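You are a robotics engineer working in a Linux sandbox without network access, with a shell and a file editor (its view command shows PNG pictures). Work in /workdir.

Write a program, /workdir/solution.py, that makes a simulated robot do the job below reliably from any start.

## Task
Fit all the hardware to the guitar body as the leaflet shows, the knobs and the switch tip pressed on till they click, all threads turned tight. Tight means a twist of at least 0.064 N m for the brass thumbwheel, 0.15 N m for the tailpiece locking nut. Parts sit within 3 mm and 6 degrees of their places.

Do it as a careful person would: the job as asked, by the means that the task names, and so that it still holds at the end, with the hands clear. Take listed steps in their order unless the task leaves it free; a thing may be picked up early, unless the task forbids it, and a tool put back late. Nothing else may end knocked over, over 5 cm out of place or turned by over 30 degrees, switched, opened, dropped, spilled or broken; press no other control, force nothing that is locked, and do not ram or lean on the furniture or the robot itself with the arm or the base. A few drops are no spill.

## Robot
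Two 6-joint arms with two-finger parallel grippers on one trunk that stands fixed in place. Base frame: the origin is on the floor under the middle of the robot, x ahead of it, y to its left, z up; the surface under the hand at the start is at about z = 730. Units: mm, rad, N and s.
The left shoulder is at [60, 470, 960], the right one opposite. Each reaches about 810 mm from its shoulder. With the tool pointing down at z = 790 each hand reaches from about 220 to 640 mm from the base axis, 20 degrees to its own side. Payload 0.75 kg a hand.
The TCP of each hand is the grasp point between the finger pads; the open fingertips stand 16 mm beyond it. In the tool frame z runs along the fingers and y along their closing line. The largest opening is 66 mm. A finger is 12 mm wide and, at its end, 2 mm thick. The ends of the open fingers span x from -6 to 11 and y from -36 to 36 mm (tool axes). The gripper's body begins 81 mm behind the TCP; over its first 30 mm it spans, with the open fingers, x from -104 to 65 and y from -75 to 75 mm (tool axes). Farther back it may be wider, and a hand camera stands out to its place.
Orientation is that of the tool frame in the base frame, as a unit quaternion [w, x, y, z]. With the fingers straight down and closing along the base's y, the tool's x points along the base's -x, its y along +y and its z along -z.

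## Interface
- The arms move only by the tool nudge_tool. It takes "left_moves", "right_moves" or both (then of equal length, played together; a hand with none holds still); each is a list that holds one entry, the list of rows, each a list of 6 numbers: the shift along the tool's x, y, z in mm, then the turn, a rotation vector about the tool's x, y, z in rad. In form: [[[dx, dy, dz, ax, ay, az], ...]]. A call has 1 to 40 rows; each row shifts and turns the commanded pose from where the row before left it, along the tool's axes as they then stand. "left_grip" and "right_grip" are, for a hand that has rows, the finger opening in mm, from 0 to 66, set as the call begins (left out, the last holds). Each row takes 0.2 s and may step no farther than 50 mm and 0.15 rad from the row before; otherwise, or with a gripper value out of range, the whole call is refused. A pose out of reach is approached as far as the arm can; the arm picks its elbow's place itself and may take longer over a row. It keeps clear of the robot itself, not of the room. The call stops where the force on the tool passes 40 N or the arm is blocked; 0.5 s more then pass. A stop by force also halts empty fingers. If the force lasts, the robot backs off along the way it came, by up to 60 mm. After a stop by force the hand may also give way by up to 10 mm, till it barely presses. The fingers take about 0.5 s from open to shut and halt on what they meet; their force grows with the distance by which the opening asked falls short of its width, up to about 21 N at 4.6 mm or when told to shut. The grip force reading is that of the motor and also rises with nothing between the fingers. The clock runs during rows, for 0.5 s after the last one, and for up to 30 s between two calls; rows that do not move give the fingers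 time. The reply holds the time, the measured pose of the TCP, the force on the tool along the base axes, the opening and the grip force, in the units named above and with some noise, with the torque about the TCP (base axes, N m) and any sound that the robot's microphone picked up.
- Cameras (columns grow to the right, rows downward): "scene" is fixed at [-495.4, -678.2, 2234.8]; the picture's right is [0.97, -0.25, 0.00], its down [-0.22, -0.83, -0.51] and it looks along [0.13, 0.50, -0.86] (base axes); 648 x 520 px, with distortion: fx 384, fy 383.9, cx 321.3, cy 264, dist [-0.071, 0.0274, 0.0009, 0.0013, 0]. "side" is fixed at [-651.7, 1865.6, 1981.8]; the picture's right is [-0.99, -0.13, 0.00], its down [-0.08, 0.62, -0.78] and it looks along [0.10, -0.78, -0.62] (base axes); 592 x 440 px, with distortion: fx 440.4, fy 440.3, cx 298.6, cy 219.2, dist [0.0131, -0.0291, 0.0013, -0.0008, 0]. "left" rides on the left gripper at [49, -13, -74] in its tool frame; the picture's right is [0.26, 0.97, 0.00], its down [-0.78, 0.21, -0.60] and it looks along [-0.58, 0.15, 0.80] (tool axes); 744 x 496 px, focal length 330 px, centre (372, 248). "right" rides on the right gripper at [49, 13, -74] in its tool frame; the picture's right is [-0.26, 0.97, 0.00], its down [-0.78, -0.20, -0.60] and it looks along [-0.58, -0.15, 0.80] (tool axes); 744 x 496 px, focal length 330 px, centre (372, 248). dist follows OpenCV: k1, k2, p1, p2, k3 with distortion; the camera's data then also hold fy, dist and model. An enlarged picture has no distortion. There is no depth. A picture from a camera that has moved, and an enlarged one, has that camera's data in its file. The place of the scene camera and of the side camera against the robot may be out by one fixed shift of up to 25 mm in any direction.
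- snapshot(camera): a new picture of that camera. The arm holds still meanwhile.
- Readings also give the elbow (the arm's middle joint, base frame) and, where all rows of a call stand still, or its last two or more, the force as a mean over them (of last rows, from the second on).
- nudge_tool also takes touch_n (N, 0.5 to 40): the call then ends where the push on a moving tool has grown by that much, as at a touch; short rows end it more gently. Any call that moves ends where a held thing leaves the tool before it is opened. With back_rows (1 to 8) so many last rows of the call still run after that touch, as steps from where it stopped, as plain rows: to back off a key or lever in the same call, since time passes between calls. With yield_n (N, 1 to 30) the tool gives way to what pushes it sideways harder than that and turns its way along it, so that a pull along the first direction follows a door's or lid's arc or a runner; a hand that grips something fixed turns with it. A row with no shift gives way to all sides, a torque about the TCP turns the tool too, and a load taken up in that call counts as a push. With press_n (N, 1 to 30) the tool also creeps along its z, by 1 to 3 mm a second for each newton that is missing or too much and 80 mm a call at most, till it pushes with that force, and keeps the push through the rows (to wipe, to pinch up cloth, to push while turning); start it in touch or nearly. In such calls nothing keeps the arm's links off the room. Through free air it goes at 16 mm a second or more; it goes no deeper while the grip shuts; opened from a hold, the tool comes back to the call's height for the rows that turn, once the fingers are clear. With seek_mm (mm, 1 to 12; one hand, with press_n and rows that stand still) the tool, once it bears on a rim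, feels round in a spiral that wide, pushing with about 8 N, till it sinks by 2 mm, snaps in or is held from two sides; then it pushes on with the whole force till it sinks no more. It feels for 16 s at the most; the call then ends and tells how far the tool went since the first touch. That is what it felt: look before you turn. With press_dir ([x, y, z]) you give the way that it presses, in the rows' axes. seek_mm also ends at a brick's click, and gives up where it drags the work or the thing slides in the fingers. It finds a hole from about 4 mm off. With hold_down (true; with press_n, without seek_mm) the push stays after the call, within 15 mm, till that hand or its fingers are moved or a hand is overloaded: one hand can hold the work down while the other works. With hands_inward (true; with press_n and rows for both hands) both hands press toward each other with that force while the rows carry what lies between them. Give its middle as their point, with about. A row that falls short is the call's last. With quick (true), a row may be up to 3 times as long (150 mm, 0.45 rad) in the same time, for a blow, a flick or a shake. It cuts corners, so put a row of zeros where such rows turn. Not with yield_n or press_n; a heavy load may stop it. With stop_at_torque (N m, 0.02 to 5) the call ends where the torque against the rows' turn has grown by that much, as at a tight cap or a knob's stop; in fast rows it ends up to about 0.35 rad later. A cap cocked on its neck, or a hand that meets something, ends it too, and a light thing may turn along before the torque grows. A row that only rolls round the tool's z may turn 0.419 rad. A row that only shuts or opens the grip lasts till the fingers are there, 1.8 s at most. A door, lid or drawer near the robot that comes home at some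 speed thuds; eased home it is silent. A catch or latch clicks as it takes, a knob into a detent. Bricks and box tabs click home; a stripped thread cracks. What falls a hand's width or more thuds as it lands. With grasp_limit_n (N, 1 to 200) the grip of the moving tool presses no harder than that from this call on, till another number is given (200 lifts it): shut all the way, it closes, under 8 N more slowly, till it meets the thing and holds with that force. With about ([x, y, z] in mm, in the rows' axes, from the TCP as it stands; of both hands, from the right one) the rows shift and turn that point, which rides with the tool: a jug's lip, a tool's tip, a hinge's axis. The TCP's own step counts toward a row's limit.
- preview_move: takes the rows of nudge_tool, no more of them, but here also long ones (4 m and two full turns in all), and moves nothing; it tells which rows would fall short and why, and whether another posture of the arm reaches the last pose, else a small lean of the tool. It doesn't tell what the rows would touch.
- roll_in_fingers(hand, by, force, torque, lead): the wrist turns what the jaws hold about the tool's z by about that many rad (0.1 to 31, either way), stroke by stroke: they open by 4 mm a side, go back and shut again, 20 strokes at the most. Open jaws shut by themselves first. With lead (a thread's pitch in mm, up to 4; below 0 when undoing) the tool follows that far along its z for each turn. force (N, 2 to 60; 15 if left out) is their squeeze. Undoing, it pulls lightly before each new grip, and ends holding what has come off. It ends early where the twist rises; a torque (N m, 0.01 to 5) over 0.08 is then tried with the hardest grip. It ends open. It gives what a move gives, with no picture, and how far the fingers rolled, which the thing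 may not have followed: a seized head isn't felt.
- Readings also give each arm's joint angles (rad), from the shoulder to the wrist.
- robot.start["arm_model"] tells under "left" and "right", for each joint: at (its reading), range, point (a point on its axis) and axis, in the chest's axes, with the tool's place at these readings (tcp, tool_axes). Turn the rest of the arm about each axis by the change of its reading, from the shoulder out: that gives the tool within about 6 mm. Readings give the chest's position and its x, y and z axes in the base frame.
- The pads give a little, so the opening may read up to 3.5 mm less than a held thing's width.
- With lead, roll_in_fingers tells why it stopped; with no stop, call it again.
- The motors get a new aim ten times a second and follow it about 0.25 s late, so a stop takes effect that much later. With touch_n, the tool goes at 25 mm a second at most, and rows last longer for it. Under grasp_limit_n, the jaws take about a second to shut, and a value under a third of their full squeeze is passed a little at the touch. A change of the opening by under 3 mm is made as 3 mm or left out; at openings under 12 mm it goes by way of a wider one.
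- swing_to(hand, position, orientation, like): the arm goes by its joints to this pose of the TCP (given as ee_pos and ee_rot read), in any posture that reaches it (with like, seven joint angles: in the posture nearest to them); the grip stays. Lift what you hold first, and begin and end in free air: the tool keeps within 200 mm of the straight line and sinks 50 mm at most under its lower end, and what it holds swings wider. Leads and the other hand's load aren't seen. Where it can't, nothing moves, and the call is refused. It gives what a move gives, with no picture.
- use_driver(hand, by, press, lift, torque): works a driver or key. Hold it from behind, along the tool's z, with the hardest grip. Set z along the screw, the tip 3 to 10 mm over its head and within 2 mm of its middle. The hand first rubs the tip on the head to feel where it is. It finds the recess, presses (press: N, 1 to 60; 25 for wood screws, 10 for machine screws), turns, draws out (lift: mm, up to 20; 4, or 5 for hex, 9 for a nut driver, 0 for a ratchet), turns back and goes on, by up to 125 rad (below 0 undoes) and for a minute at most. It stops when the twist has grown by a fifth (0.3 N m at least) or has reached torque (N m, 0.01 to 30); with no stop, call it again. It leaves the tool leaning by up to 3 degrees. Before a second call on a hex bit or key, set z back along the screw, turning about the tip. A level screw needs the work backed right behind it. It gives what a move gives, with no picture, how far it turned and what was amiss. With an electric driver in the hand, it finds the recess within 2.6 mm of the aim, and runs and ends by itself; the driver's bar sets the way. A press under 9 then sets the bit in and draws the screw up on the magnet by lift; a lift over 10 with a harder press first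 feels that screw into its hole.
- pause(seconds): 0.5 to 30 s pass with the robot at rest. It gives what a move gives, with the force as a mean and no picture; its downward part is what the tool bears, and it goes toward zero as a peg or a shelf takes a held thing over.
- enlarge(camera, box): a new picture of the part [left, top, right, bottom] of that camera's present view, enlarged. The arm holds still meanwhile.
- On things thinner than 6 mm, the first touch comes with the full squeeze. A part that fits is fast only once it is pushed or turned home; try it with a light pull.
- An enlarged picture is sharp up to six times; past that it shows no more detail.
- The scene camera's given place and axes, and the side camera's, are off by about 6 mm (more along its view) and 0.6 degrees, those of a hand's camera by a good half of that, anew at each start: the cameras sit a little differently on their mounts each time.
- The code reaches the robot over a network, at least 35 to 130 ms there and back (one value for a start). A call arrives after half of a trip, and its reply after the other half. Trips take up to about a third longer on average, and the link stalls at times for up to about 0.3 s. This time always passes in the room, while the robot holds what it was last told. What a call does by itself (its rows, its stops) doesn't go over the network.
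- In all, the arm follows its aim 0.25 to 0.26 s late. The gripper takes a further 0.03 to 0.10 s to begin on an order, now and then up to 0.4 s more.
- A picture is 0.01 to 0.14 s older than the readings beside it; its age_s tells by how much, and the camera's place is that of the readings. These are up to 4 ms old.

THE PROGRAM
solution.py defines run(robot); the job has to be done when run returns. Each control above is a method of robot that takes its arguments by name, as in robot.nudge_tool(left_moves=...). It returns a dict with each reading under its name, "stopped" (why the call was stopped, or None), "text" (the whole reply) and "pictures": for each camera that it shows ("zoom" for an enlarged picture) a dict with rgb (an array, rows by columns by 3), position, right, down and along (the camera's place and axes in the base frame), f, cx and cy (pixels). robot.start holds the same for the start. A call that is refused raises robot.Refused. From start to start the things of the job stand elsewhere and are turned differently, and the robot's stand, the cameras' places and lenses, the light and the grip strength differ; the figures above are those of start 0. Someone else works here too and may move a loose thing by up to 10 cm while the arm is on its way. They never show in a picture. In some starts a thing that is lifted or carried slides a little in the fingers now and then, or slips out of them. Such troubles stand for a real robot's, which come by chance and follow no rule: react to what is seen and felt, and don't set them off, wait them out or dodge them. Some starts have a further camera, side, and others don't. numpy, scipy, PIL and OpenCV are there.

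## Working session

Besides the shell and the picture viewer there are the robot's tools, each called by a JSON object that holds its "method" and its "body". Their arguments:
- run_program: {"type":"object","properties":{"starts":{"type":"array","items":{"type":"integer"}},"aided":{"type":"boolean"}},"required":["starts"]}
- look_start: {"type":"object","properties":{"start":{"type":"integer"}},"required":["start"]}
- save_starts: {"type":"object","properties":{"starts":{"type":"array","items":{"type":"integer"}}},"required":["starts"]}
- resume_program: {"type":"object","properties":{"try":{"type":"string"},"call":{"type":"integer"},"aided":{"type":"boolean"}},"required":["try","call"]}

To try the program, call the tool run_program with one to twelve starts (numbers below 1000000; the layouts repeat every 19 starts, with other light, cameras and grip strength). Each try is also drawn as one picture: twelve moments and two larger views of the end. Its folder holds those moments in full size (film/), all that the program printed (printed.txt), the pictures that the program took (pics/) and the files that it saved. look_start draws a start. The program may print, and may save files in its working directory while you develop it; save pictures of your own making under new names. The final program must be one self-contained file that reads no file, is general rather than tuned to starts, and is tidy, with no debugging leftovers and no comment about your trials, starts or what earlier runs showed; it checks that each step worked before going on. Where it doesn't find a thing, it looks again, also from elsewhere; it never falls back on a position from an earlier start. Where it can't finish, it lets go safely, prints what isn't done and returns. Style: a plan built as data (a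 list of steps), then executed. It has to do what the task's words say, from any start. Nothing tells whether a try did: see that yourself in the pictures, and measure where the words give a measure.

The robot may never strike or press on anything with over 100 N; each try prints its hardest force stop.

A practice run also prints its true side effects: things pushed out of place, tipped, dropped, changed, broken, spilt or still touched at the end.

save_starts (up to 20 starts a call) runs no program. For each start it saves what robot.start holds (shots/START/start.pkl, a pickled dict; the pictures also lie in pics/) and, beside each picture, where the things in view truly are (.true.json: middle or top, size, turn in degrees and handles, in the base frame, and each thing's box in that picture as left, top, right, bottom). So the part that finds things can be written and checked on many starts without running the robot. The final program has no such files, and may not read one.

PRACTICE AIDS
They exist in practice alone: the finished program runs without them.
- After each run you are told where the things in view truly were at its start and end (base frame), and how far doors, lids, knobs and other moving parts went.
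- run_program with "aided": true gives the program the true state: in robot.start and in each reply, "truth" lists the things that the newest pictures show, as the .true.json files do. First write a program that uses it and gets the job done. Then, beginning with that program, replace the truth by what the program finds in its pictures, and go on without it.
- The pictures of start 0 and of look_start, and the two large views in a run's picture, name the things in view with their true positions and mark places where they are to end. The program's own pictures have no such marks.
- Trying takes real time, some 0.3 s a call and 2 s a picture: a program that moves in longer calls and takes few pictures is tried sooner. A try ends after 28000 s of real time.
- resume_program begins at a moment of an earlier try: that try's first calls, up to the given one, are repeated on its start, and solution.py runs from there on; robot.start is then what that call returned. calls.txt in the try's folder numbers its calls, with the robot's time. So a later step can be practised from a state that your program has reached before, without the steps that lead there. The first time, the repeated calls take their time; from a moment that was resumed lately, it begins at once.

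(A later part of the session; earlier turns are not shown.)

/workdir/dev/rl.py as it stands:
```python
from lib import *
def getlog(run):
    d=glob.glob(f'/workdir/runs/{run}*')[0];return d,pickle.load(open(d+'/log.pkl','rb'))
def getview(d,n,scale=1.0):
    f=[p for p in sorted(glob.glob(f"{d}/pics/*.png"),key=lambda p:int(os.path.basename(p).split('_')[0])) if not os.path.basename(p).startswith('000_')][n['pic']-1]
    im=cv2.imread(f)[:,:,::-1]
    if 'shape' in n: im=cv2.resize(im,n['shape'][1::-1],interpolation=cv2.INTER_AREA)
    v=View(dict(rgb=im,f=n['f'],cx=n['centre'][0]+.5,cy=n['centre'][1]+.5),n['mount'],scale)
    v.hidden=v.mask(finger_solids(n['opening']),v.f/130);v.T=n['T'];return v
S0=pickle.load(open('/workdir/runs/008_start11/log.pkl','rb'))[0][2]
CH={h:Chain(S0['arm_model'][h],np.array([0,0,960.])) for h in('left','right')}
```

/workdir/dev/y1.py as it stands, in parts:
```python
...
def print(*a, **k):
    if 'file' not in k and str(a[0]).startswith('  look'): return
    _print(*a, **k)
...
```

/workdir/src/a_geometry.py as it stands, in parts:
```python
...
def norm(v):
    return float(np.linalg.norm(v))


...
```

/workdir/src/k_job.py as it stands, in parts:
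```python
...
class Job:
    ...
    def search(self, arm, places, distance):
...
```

```bash
cd /workdir
for s in 1012 1020 1024; do echo $s; grep -v "  look" runs/032_start$s/detail.txt | awk '/STEP switch/{f=1} f' | awk '/INSERT/{g=1} g' | grep -v "reach \|STEP" | sed 's/^\[\([0-9]*\) [0-9]*s\] */\1 /; s/\.0\b//g' | head -34 | cut -c1-130; done
```

```text
1012
1414 INSERT tilt -15
1419 hold [-0.1, -0, 0.2] [-0, 0.1, -0] sup 0.77 w 9.7 p 190 [88.6, -134.8, 70.7] T[88, -133, 70.5] t1
1420 bring [88, -134, 62] miss [1, -0.6, 0.5] z 62.5 Fz 2  T[89, -133, 62.5] t1
1421 bring [88, -134, 55.8] miss [0.5, 0.2, 1.3] z 57.1 Fz 4  T[88, -132, 57.5] t2
1422 press 6.3 [88.3, -134.4, 63.3] F [8, 3, 7]  T[88, -133, 56.5] t3
1423 press 9 [88.4, -134.4, 63] F [6, 2, 9]  T[88, -133, 55.5] t3
1424 bring [88, -134, 52] miss [0.5, 0.2, 4] z 56 Fz 5  T[88, -132, 56.5] t2
1425 hold [-0.3, 0, -0.4] [-0, -2.5, -0] sup 0.75 w 9.7 p 191 [88.1, -133.8, 56.3] T[88, -132, 56.5] t2
1426 bring [88, -134, 52.3] miss [0.2, 0.1, 3.9] z 56.2 Fz -1  T[88, -132, 56.5] t1
1427 press 6.6 [87.4, -134.3, 65.4] F [-2, -3, 6]  T[87, -133, 54.5] t3
1428 HEARD : snap
1428 press 9.4 [87.3, -134.4, 61] F [14, 8, 6] CLICK T[87, -133, 49.5] t4
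1434 measure [-0.1, 0.1, 1] [3.7, 2.4, -0] sup 0.59 False p 193 T[87, -133, 49.5] t2
1434 RECOVER the switch tip at (88, -134) doesn't click home
1438 measure [-0.1, 0.2, 0.9] [3.7, 2.3, -0] sup 0.61 False p 195 T[87, -133, 49.5] t2
1438 RECOVER the switch tip at (88, -134) doesn't click home
1442 measure [-0.1, 0.1, 1] [3.6, 2.5, -0] sup 0.61 False p 197 T[87, -133, 49.5] t2
1442 RECOVER the switch tip at (88, -134) doesn't click home
1446 measure [-0.1, 0.1, 1] [3.5, 2.4, -0] sup 0.61 False p 199 T[87, -133, 49.5] t2
1446 RECOVER the switch tip at (88, -134) doesn't click home
1447 SKIPPED switch tip at (88, -134)
1020
1372 INSERT tilt 45
1377 hold [-0, 0.1, -0.1] [-0.2, -0.7, 0.2] sup 0.92 w 9.8 p 213 [87.2, -135.9, 65.7] T[85, -136, 65.5] t1
1378 bring [88, -134, 62] miss [-0, -0.2, 2.2] z 64.2 Fz 2  T[86, -134, 64.5] t0
1379 bring [88, -134, 55.8] miss [1.6, 0.3, 2.7] z 58.5 Fz 5  T[88, -134, 58.5] t1
1380 press 6.3 [88.9, -134.4, 65.3] F [4, 1, 7]  T[87, -134, 58.5] t3
1381 press 9 [87.9, -134.9, 64.1] F [3, 1, 11]  T[86, -135, 57.5] t8
1382 bring [88, -134, 52] miss [0.2, 0, 4] z 56 Fz 9  T[87, -134, 56.5] t9
1383 hold [-1.8, -0.1, 1.3] [0.1, -8.7, -0.1] sup 0.82 w 9.8 p 214 [90.3, -133.5, 56.4] T[87, -134, 56.5] t9
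1384 bring [88, -134, 67] miss [0.1, -0.8, 0.1] z 67.1 Fz 2  T[86, -135, 67.5] t0
1385 bring [88, -134, 62] miss [-0.1, 0.2, -1.4] z 60.6 Fz 3  T[86, -134, 61.5] t0
1386 bring [88, -134, 55.8] miss [0.8, 1.9, 2.5] z 58.3 Fz 3  T[87, -133, 58.5] t1
1387 press 6.3 [89.2, -134.2, 64.8] F [6, 4, 6]  T[87, -134, 57.5] t2
1388 press 9 [87.7, -134.6, 63.6] F [7, 5, 10]  T[86, -135, 57.5] t10
1389 bring [88, -134, 52] miss [-0.2, 0.1, 3.5] z 55.5 Fz 8  T[86, -134, 56.5] t12
1390 hold [-2.5, 0, 1] [-0, -12.1, 0] sup 0.87 w 9.8 p 215 [90.4, -133.2, 56.2] T[86, -134, 56.5] t12
1390 STAGE [-69, -269, 0] [0, 0, 1] tilt 23
1395 hold [0.2, -0.1, -0.2] [0.2, -0.4, -0.1] sup 0.92 w 9.8 p 217 [-69, -269.7, 13] T[-70, -271, 13.5] t0
1396 bring [-69, -269, 4] miss [1.9, 1.1, 1] z 5 Fz 4  T[-69, -269, 5.5] t0
1397 bring [-69, -269, 1] miss [0.7, 0.5, 0.2] z 1.2 Fz 3  T[-70, -270, 1.5] t0
1398 bring [-69, -269, -2] miss [0.2, 0.6, 1.6] z -0.4 Fz 6  T[-70, -270, 0.5] t1
1403 PICK switch tip [-68.8, -268.5, 7.5] right tilt -30 cost 2.8
1407 seen switch tip [-69.4, -269.2, 7.7] [-0, -0, 1] merit 1.00 p 219
1415 hold [1.2, -0.1, -0.4] [-0, 0.4, -0] sup 1.00 w 10 p 220 [-68.1, -270.7, 22.4] T[-68, -271, 22.5] t1
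1415 INSERT tilt -30
1420 hold [-0.1, 0, -0.1] [-0, 0.1, -0] sup 0.94 w 10 p 222 [88.5, -134.9, 69.2] T[88, -135, 69.5] t1
1421 bring [88, -134, 62] miss [1.9, 1, 2.4] z 64.4 Fz 2  T[90, -133, 64.5] t0
1422 bring [88, -134, 55.8] miss [0.3, 0.3, 1.9] z 57.7 Fz 6  T[88, -134, 57.5] t0
1423 press 6.3 [87.9, -134.3, 64.4] F [1, -0, 6]  T[88, -134, 56.5] t1
1424 press 9 [86.7, -135.2, 62.7] F [1, -1, 9]  T[87, -134, 55.5] t8
1425 bring [88, -134, 52] miss [-1, -0.7, 2.6] z 54.6 Fz 7  T[87, -134, 55.5] t7
1426 hold [1.4, -0.1, 0.3] [0.2, 6.8, 0.1] sup 0.72 w 9.8 p 223 [88.1, -134, 55.1] T[87, -134, 55.5] t7
1427 bring [88, -134, 51.1] miss [0.1, 0.4, 4.2] z 55.2 Fz 3  T[88, -134, 55.5] t1
1428 press 6.6 [87.3, -134.5, 64.4] F [10, 8, 7]  T[87, -134, 53.5] t4
1429 press 9.4 [87.3, -134.4, 63.6] F [-3, -3, 10]  T[87, -134, 52.5] t4
1024
1426 INSERT tilt -40
1432 hold [-0, -0, 0.2] [0.1, 0.2, 0.1] sup 0.75 w 9.8 p 215 [87.3, -135.1, 64.9] T[86, -133, 65.5] t1
1433 bring [88, -134, 62] miss [0.8, 0.8, 1.7] z 63.7 Fz 2  T[88, -131, 64.5] t0
1434 bring [88, -134, 55.8] miss [0.6, 0.8, 1.8] z 57.6 Fz 4  T[87, -131, 58.5] t0
1435 press 6.3 [87.8, -133.9, 64.9] F [-2, -1, 6]  T[87, -131, 57.5] t2
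1436 press 9 [87.1, -134.2, 64.6] F [4, 2, 10]  T[87, -132, 57.5] t5
1437 bring [88, -134, 52] miss [0.3, 0.6, 4.1] z 56.1 Fz 7  T[87, -131, 56.5] t5
1438 hold [4.2, 0.3, -1.5] [0.1, 12.5, 0.1] sup 0.53 w 9.8 p 216 [90.1, -132, 59.9] T[87, -131, 56.5] t5
1438 STAGE [-69, -269, 0] [0, 0, 1] tilt -27
1444 hold [-1.9, -0.2, 0.8] [-0.1, -4.8, -0.1] sup 0.78 w 9.8 p 218 [-70.1, -267.3, 13.3] T[-70, -267, 11.5] t8
1445 bring [-69, -269, 4] miss [1.2, -0.1, 0.2] z 4.2 Fz 3  T[-68, -268, 2.5] t3
1446 bring [-69, -269, 0.2] miss [1.1, 0, 2.2] z 2.3 Fz 5  T[-68, -268, 0.5] t3
1447 bring [-69, -269, -2] miss [2, 0.7, 4.1] z 2.1 Fz 8  T[-67, -267, 0.5] t3
1452 PICK switch tip [-67.1, -268.3, 7.5] right tilt -40 cost 3.4
1456 seen switch tip [-66.3, -268.6, 7.4] [-0.01, -0, 1] merit 0.80 p 220
1463 hold [-0.9, 0, -0.4] [0.1, -0.5, 0.1] sup 0.82 w 9.8 p 221 [-67.4, -269.7, 20.4] T[-68, -268, 20.5] t1
1463 INSERT tilt -40
1468 hold [-0.3, -0.1, 0.2] [0.1, -0.2, 0.1] sup 0.81 w 9.8 p 223 [88.4, -134.3, 68.8] T[87, -132, 69.5] t1
1469 bring [88, -134, 62] miss [-0.5, -0.9, -2.9] z 59.1 Fz 2  T[86, -133, 60.5] t1
1470 bring [88, -134, 55.8] miss [0.5, 1.1, 1.7] z 57.5 Fz 4  T[87, -131, 58.5] t1
1471 press 6.3 [87.5, -133.7, 63.3] F [5, 3, 6]  T[87, -132, 57.5] t6
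1472 press 9 [86.1, -134.3, 62] F [-3, -2, 10]  T[86, -132, 56.5] t13
1473 bring [88, -134, 52] miss [-1.5, 0.3, 1.8] z 53.8 Fz 7  T[86, -132, 55.5] t13
1474 hold [-1.2, -0.2, 1.7] [-0, 1.2, -0] sup 0.50 w 9.6 p 224 [86.6, -133.4, 51.8] T[86, -132, 55.5] t13
1475 bring [88, -134, 50] miss [-1.4, 0.6, 2.4] z 52.4 Fz 6  T[86, -132, 56.5] t12
1476 press 6.6 [86.3, -133.7, 63.3] F [5, 4, 11]  T[86, -132, 55.5] t11
1477 press 9.4 [86.3, -133.9, 63.2] F [2, 1, 10]  T[86, -132, 55.5] t11
1478 press 11 [85.7, -134.5, 62.8] F [3, 3, 12]  T[86, -132, 55.5] t15
1479 press 12.1 [85.6, -134.8, 62.5] F [-6, -5, 15]  T[86, -132, 55.5] t16
1480 press 13.2 [84.9, -135, 62.2] F [18, 14, 12]  T[86, -132, 55.5] t17
1490 press 7.3 [69.5, -129.7, 42] F [-6, -3, 6]  T[100, -126, 42.5] t111
1492 tamp [88, -134, 67.5] -> 42
1499 press 7.3 [86.4, -149, 42.1] F [-5, -6, 5]  T[100, -126, 42.5] t111
1501 tamp [88, -134, 67.5] -> 42.1
```

```bash
cd /workdir; for s in 032_start1008 032_start1009 032_start1010 032_start1013 032_start1014 032_start1017 032_start1020 030_start155 030_start159; do echo -n "${s: -4}: "; grep -v "  look" runs/$s/detail.txt | awk '/STEP switch/{f=1} f' | awk '/INSERT/{g=1} g' | python3 -c "
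import sys,re
o=[]
for l in sys.stdin:
    m=re.search(r'T\[(.*?), (.*?), (.*?)\] t(\d+)',l); w=l.split('] ',1)[1].split()
    if w[0]=='INSERT': o=['tilt'+w[2]]
    elif w[0]=='bring' and m: o.append('b%s/%s,t%s'%(m[3][:4],re.search(r'Fz (\S+)',l)[1],m[4]))
    elif w[0]=='press' and m: o.append('p%.0f:%s,t%s%s'%(float(w[1]),m[3][:4],m[4],'!'*('CLICK' in l)))
    elif w[0] in('tamp','measure'): o.append(w[0])
print(' '.join(o))"; done; grep -n "TIP\b" src/c_shapes.py; sed -n '/^class Kind/,/^def rim/p' src/c_shapes.py | head -5; grep -n "def cap_edges" -A16 src/c_shapes.py | head -30
```

```text
1008: tilt-50 b60.5/4,t1 b58.5/8,t1 p6:53.5,t3 p9:50.5,t4! b48.5/4,t5 measure
1009: tilt-53 b60.5/4,t1 b58.5/8,t1 p6:54.5,t4 p9:53.5,t6 b53.5/7,t5 b53.5/8,t1 p7:48.5,t4! measure
1010: tilt-50 b60.5/4,t0 b57.5/6,t0 p6:56.5,t2 p9:55.5,t4 b55.5/6,t2 b55.5/7,t0 p7:53.5,t2 p9:52.5,t4 p11:52.5,t7 p12:52.5,t8 p13:52.5,t10 p14:52.5,t11 p7:53.5,t8 tamp p7:51.5,t6 p10:48.5,t1! tamp measure
1013: tilt-55 measure
1014: tilt-45 b60.5/4,t1 b58.5/4,t0 p6:55.5,t9 p9:54.5,t9 b54.5/6,t9 b54.5/9,t8 p7:53.5,t7 p9:53.5,t7 p11:53.5,t8 p12:53.5,t10 p13:53.5,t11 p7:52.5,t7 p10:48.5,t11! tamp measure
1017: tilt49 b65.5/3,t1 b59.5/4,t1 p6:58.5,t1 p9:58.5,t1 b67.5/-5,t1 b64.5/4,t1 b58.5/5,t1 p6:57.5,t1 p9:57.5,t6 b57.5/8,t4 b67.5/-6,t5 b61.5/4,t2 b58.5/6,t1 p6:56.5,t7 p9:55.5,t13 b55.5/8,t4 b55.5/6,t1 p7:54.5,t8 p9:54.5,t9 p11:54.5,t9 p12:53.5,t10 p13:53.5,t12 p14:54.5,t14 p7:53.5,t7 tamp p7:53.5,t8 tamp p9:52.5,t6 p12:48.5,t5! tamp measure
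1020: tilt-30 b64.5/2,t0 b57.5/6,t0 p6:56.5,t1 p9:55.5,t8 b55.5/7,t7 b55.5/3,t1 p7:53.5,t4 p9:52.5,t4 p11:48.5,t7! measure measure
t155: tilt-5 b58.0/1,t1 b51.0/3,t0 b50.0/2,t0 b47.0/2,t0 b46.0/5,t0 p8:46.0,t0 p12:45.0,t1! measure
t159: tilt56 tamp tamp tamp measure tamp tamp tamp measure tamp tamp tamp measure tamp tamp tamp measure tamp tamp tamp measure
104:TIP = Kind("switch tip", (11, 11, 15), chamfer=1.0, bore=2.0)
116:KINDS = [WHEEL, NUT, KNOB, TIP, BRIDGE, TAILPIECE, SHIM, PICKUP, SURROUND]
117:CAPS = [NUT, KNOB, TIP]     # these have their hole in one end only
class Kind:
    """A kind of part: a prism with rounded corners, and the marks on its two faces."""

    def __init__(self, name, size, corner=None, chamfer=0.0, crown=0.0, marks=(), bore=0.0, low=0.0):
        self.name = name
```

```bash
cd /workdir
ctx(){ grep -v "  look" runs/032_start$1/detail.txt | grep -m1 -B$3 -A$4 "RECOVER.*$2" | sed 's/^\[\([0-9]*\) [0-9]*s\] */\1 /; s/\.0\b//g' | cut -c1-135; echo; }; ctx 1009 "can't reach" 5 2; ctx 1012 "can't reach" 5 2; ctx 1013 "stops short" 9 4; ctx 1024 "(41, 102)\|meet some" 4 0;  ctx 1024 "held thing" 6 0; ctx 1008 "held thing" 3 9
```

```text
943 bring [41, 102, 72] miss [0, -0.8, 0.2] z 72.2 Fz 1  T[41, 103, 70] t1
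944 bring [41, 102, 67] miss [-0.3, 0.6, -0.4] z 66.6 Fz 6  T[40, 104, 64] t1
945 bring [41, 102, 60.8] miss [0.2, -0.7, 5] z 65.8 Fz 10  T[42, 102, 63] t0
946 bring [41, 102, 72] miss [0.1, -1.4, 1.6] z 73.6 Fz -4  T[42, 101, 70] t1
948 hold [4.2, -0.5, -1.6] [1, 9.1, -0] sup 0.69 w 16.7 p 129 [44.6, 97.6, 75.5] T[42, 101, 70] t1
948 RECOVER the left arm can't reach there
948 STAGE [-24, 276, 0] [0, 0, 1] tilt 6
953 hold [-4.2, 0.5, 3.8] [-0.5, -9.3, 0] sup 0.77 w 16.7 p 131 [-20.6, 276.5, 9.5] T[-21, 277, 8] t8

318 bring [37, 48, 58.5] miss [-0.1, 0.2, -0.3] z 58.2 Fz -5  T[37, 49, 57] t4
319 hold [0.2, -0, 0.1] [-0.2, 2.2, -0.1] sup 0.86 w 18.9 p 50 [37, 48, 58.1] T[37, 49, 57] t4
320 bring [37, 48, 54.1] miss [0.6, -0.2, 0.6] z 54.8 Fz 1  T[37, 48, 54] t4
321 bring [37, 48, 50.1] miss [0.6, -0.2, 5.4] z 55.5 Fz 2  T[37, 48, 55] t4
322 press 3 [37.2, 48.3, 49.1] F [3, -4, -0]  T[37, 48, 48] t0
324 RECOVER the left arm can't reach there
326 STEP thumbwheel at (37, 48)
326 STROKE left tilt 35 deg 75

199 reach [-0.6, 0.5, -0.4] n 2
202 wring [13, 23] pad [-0.3, 0.2, -0.5] yaw 169
207 reach [-0.3, 0.9, -0.7] n 2
210 wring [12, 22] pad [0.2, -0.1, -0.1] yaw 169
214 reach [1.1, -0.9, 0.1] n 1
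217 wring [15, 28] pad [0.2, -0.1, -0] yaw 169
224 reach [-0.7, 0.7, 0.5] n 4
227 wring [18, 26] pad [0.4, -0.1, 0.8] yaw 169
230 gauge 43.7 -> 44.7 [-0.2, -0, 44.7] sup 0.46 p 32 T[-37, 49, 44] t0
230 RECOVER the thumbwheel at (-37, 48) stops short of its seat
232 STEP thumbwheel at (-37, 48)
232 STROKE left tilt 0 deg 217.5
235 gauge 48.7 -> 43.7 [0.2, -0.2, 43] sup 0.48 p 33 T[-37, 49, 44] t0
238 reach [-0.1, -0.1, 0.7] n 1

394 stroke 5 z 44.2 pad [0.1, 0.1, -0.3] tw -0.01 yaw 154
397 gauge 44.2 -> 44.2 [0, -0, 44.2] sup 0.76 p 54 T[36, 49, 44] t0
398 reach [-0.2, -0.1, 0.7] n 1
405 wring [-1, 0, 3, 2, -7, -5] pad [-0.2, -0, 0.6] yaw 64
408 RECOVER the fingers meet something on their way down

1176 gauge 57.6 -> 57.2 [-1.1, 0.3, 57.2] sup 0.74 p 167 T[39, 104, 57] t0
1180 reach [0.2, 1, -0.6] n 4
1185 wring [2, 5, 14, 18] pad [2.9, -0.3, -0.5] yaw 136
1192 reach [1.7, 1.7, 0.6] n 4
1196 wring [2, 18, 10] pad [4, 0.8, 0.6] yaw 134
1203 reach [0.3, 2.8, -1] n 4
1207 RECOVER the left arm was stopped: stopped in row 3 (left hand): the held thing left the tool; the commanded pose is now the measur

404 reach [-0.7, 0, 0.5] n 1
407 hold [-0.2, -0, 0.1] [0.5, -0.5, 0.1] sup 0.76 w 13 p 45 [81.2, 289.2, 24.3] T[81, 290, 24.5] t0
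407 INSERT tilt -5
410 RECOVER the left arm was stopped: stopped in row 8 (left hand): the held thing left the tool; the commanded pose is now the measure
411 STEP bridge at (0, 48)
421 identify [10.9, 37.7, 50.9] -> white knob [10.6, 33.4, 54.2] [1, -0.01, -0] 0.18 [0.02, None]
427 identify [10.6, 33.4, 54.2] ->  switch tip [10.4, 27.8, 45.4] [0.01, 1, -0.08] 0.36 [None, None]
427 SEARCH [] missing ['bridge']
441 SEARCH [] missing ['bridge']
451 SEARCH [] missing ['bridge']
475 identify [8.1, 26.3, 50.5] ->  locking nut [9.7, 26.3, 51.2] [0, 1, -0.03] 0.35 [None, None]
482 identify [9.7, 26.3, 51.2] ->  locking nut [10.3, 25.1, 52.2] [1, 0.01, -0.01] 0.30 [None, None]
489 identify [75.1, -135.3, 57.6] ->  thumbwheel [82.1, -136.2, 56.8] [-0.3, -0.67, 0.68] 0.16 [None, 0.08]
```

```bash
cd /workdir
cat > dev/sl.py <<'EOF'
import sys,re,glob,json,numpy as np
for d in sorted(glob.glob(f'/workdir/runs/{sys.argv[1]}*/detail.txt')):
    o=[];arm=False;n=0
    for l in open(d):
        w=l.split('] ',1)[-1].split()
        if not w: continue
        if w[0]=='PICK': kind=w[1][:5]; tilt=w[-3]
        if w[0] in('INSERT','STAGE'): arm=True;n+=1
        elif w[0]=='hold' and arm:
            a,b=[np.array(json.loads(x)) for x in re.findall(r'\[[^\]]*\]',l)[1:3]]; arm=False
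            if np.linalg.norm(a)>1.0 or np.linalg.norm(b)>3: o.append(f'{n}:{kind}{a.tolist()}{b[1]:.0f}°')
        elif w[0]=='RECOVER' and 'left the' in l: o.append(f'{n}:DROP-{kind}/t{tilt}@{l.split()[0][1:]}'); arm=False
    print(d.split('/')[-2][-4:],n,' '.join(o).replace(', ',','))
EOF
python3 dev/sl.py 032; python3 dev/sl.py 030 | grep ":" ; sed -n '/^WHEEL = /,/^KINDS/p' src/c_shapes.py; cd dev; export PYTHONPATH=$PYTHONPATH:.; python3 - <<'EOF'
from rl import *
for run in (1008,1012,1014,1017):
    d,L=getlog(f'032_start{run}'); prev=None
    for e in L:
        if e[0]=='call' and e[2]=='nudge_tool':
            if 'left the tool' in (e[4].get('stopped') or ''):
                s='left' if 'left_moves' in e[3] else 'right'; rows=np.array(e[3][s+'_moves'][0]); k=int(e[4]['stopped'].split('row ')[1].split()[0])
                print(run,e[1],'row',k,'of',len(rows),'step mm',np.linalg.norm(rows[max(k-3,0):k,:3],axis=1).round(0),'z',e[4][s+'_ee_pos'],'grip before',prev[s+'_gripper_width'],prev[s+'_gripper_force'],'after',e[4][s+'_gripper_width'],e[4]['text'].partition('heard')[2][:20].split('\n')[0])
            prev=e[4]
EOF
```

```text
1007 16 4:shim[-0.3,-0.1,2.4]-1° 7:picku[0.1,0.1,4.8]0° 9:surro[0.4,-0.0,5.2]-1°
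1008 18 3:DROP-bridg/t-5@410 9:surro[-0.4,-0.0,2.5]-0° 11:locki[-0.5,0.1,1.6]1° 17:switc[0.5,-0.3,-1.4]-0°
1009 20 7:picku[0.1,-0.1,3.9]0° 13:locki[-4.2,0.5,3.8]-9° 19:switc[1.0,0.1,-1.1]5°
1010 19 1:thumb[0.6,-0.0,-0.9]2° 3:bridg[-1.0,-0.1,2.2]0° 11:tailp[-0.5,-0.1,2.5]-0° 12:locki[-0.7,0.1,2.9]1° 18:switc[1.1,-0.3,-1.5]-4°
1012 19 3:bridg[-0.4,0.1,2.4]1° 5:DROP-shim/t-5@647 13:locki[-0.7,0.1,0.9]-0° 15:knob[-0.6,-0.0,3.4]0°
1013 18 2:thumb[-0.3,0.1,1.2]1° 3:bridg[-0.3,0.8,1.5]-2° 5:shim[1.4,0.0,-1.0]-1° 18:switc[1.0,0.2,-1.2]1°
1014 22 5:DROP-shim/t-5@431 13:DROP-tailp/t-5@700 15:locki[-0.5,0.1,1.0]-0° 16:locki[0.4,0.0,3.1]4°
1017 21 1:thumb[-0.3,0.0,2.6]2° 2:thumb[-0.4,0.1,1.1]-0° 5:DROP-shim/t-5@540 6:shim[1.0,-0.1,-0.3]-2° 7:DROP-shim/t-10@610 8:DROP-shim/t-7@633 13:surro[-0.8,0.0,4.7]-0° 16:locki[-0.8,-0.0,2.0]0°
1020 23 14:locki[-0.5,0.0,1.7]1°
1024 23 14:locki[-0.5,0.1,1.6]1° 15:locki[-0.2,0.1,1.0]1° 15:DROP-locki/t-10@1207 22:switc[-1.9,-0.2,0.8]-5°
t140 3 2:locki[-0.2,0.1,1.1]1° 3:locki[-0.6,0.1,0.8]-0° 3:DROP-locki/t35@497
WHEEL = Kind("thumbwheel", (19.8, 19.8, 6), chamfer=0.9, bore=2.7, low=0.5, marks=[spot(2.7, (0, 0, 6), count=16)])
NUT = Kind("locking nut", (17.9, 17.9, 12), chamfer=0.9, bore=3.2)
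KNOB = Kind("knob", (24.1, 24.1, 14), chamfer=1.0, bore=3.2)
TIP = Kind("switch tip", (11, 11, 15), chamfer=1.0, bore=2.0)
BRIDGE = Kind("bridge", (88.1, 14.15, 9), 7, crown=4, low=1.5,
              marks=[spot(2.8, (37 * s, 0, 9), count=16) for s in PAIR]
              + [rim(7.7, 8.2, 1, (10.25 * k, 0, 12.1), -BLUE, 3.0) for k in SIX])
TAILPIECE = Kind("tailpiece", (101.1, 19.2, 12), 9.55, crown=4, low=3,
                 marks=[spot(3.3, (41 * s, 0, 12), count=20) for s in PAIR])
SHIM = Kind("shim", (68.5, 36.5, 7.5), 0.3, low=3.8)
PICKUP = Kind("pickup", (70.1, 38.1, 19.5), 3.2, crown=0.7, low=10.5,
              marks=[spot(2.27, (10 * k, 9 * s, 20.4), count=8) for k in SIX for s in PAIR])
SURROUND = Kind("surround", (90.1, 46.1, 8), 3.2, low=1.5,
                marks=[rim(71, 39, 2.2, (0, 0, 8), -LIGHT)]
                + [spot(1.45, (40.5 * s, 18 * t, 8), count=6) for s in PAIR for t in PAIR])
KINDS = [WHEEL, NUT, KNOB, TIP, BRIDGE, TAILPIECE, SHIM, PICKUP, SURROUND]
1008 409 row 8 of 19 step mm [15. 15. 16.] z [508.0, 227.4, 844.7] grip before 13.0 25.5 after 0.0 
1012 646 row 11 of 40 step mm [14. 15.  8.] z [411.1, -359.8, 854.3] grip before 35.8 29.1 after 0.0 
1014 430 row 33 of 40 step mm [3. 3. 3.] z [427.0, 76.5, 850.3] grip before 36.0 25.2 after 0.0 
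1014 699 row 7 of 8 step mm [3. 2. 1.] z [579.9, 395.6, 787.4] grip before 18.3 24.7 after 0.0 
1014 1293 row 13 of 16 step mm [11. 12. 35.] z [542.1, -64.1, 802.6] grip before 9.9 24.4 after 0.0 
1017 539 row 37 of 40 step mm [2. 2. 2.] z [438.8, 44.6, 849.9] grip before 35.8 32.9 after 0.0 
1017 609 row 16 of 19 step mm [16. 13. 10.] z [449.4, -53.8, 850.2] grip before 35.8 33.2 after 0.0 
1017 632 row 7 of 7 step mm [11. 10.  0.] z [447.9, -36.8, 850.8] grip before 35.8 33.1 after 0.0 
```

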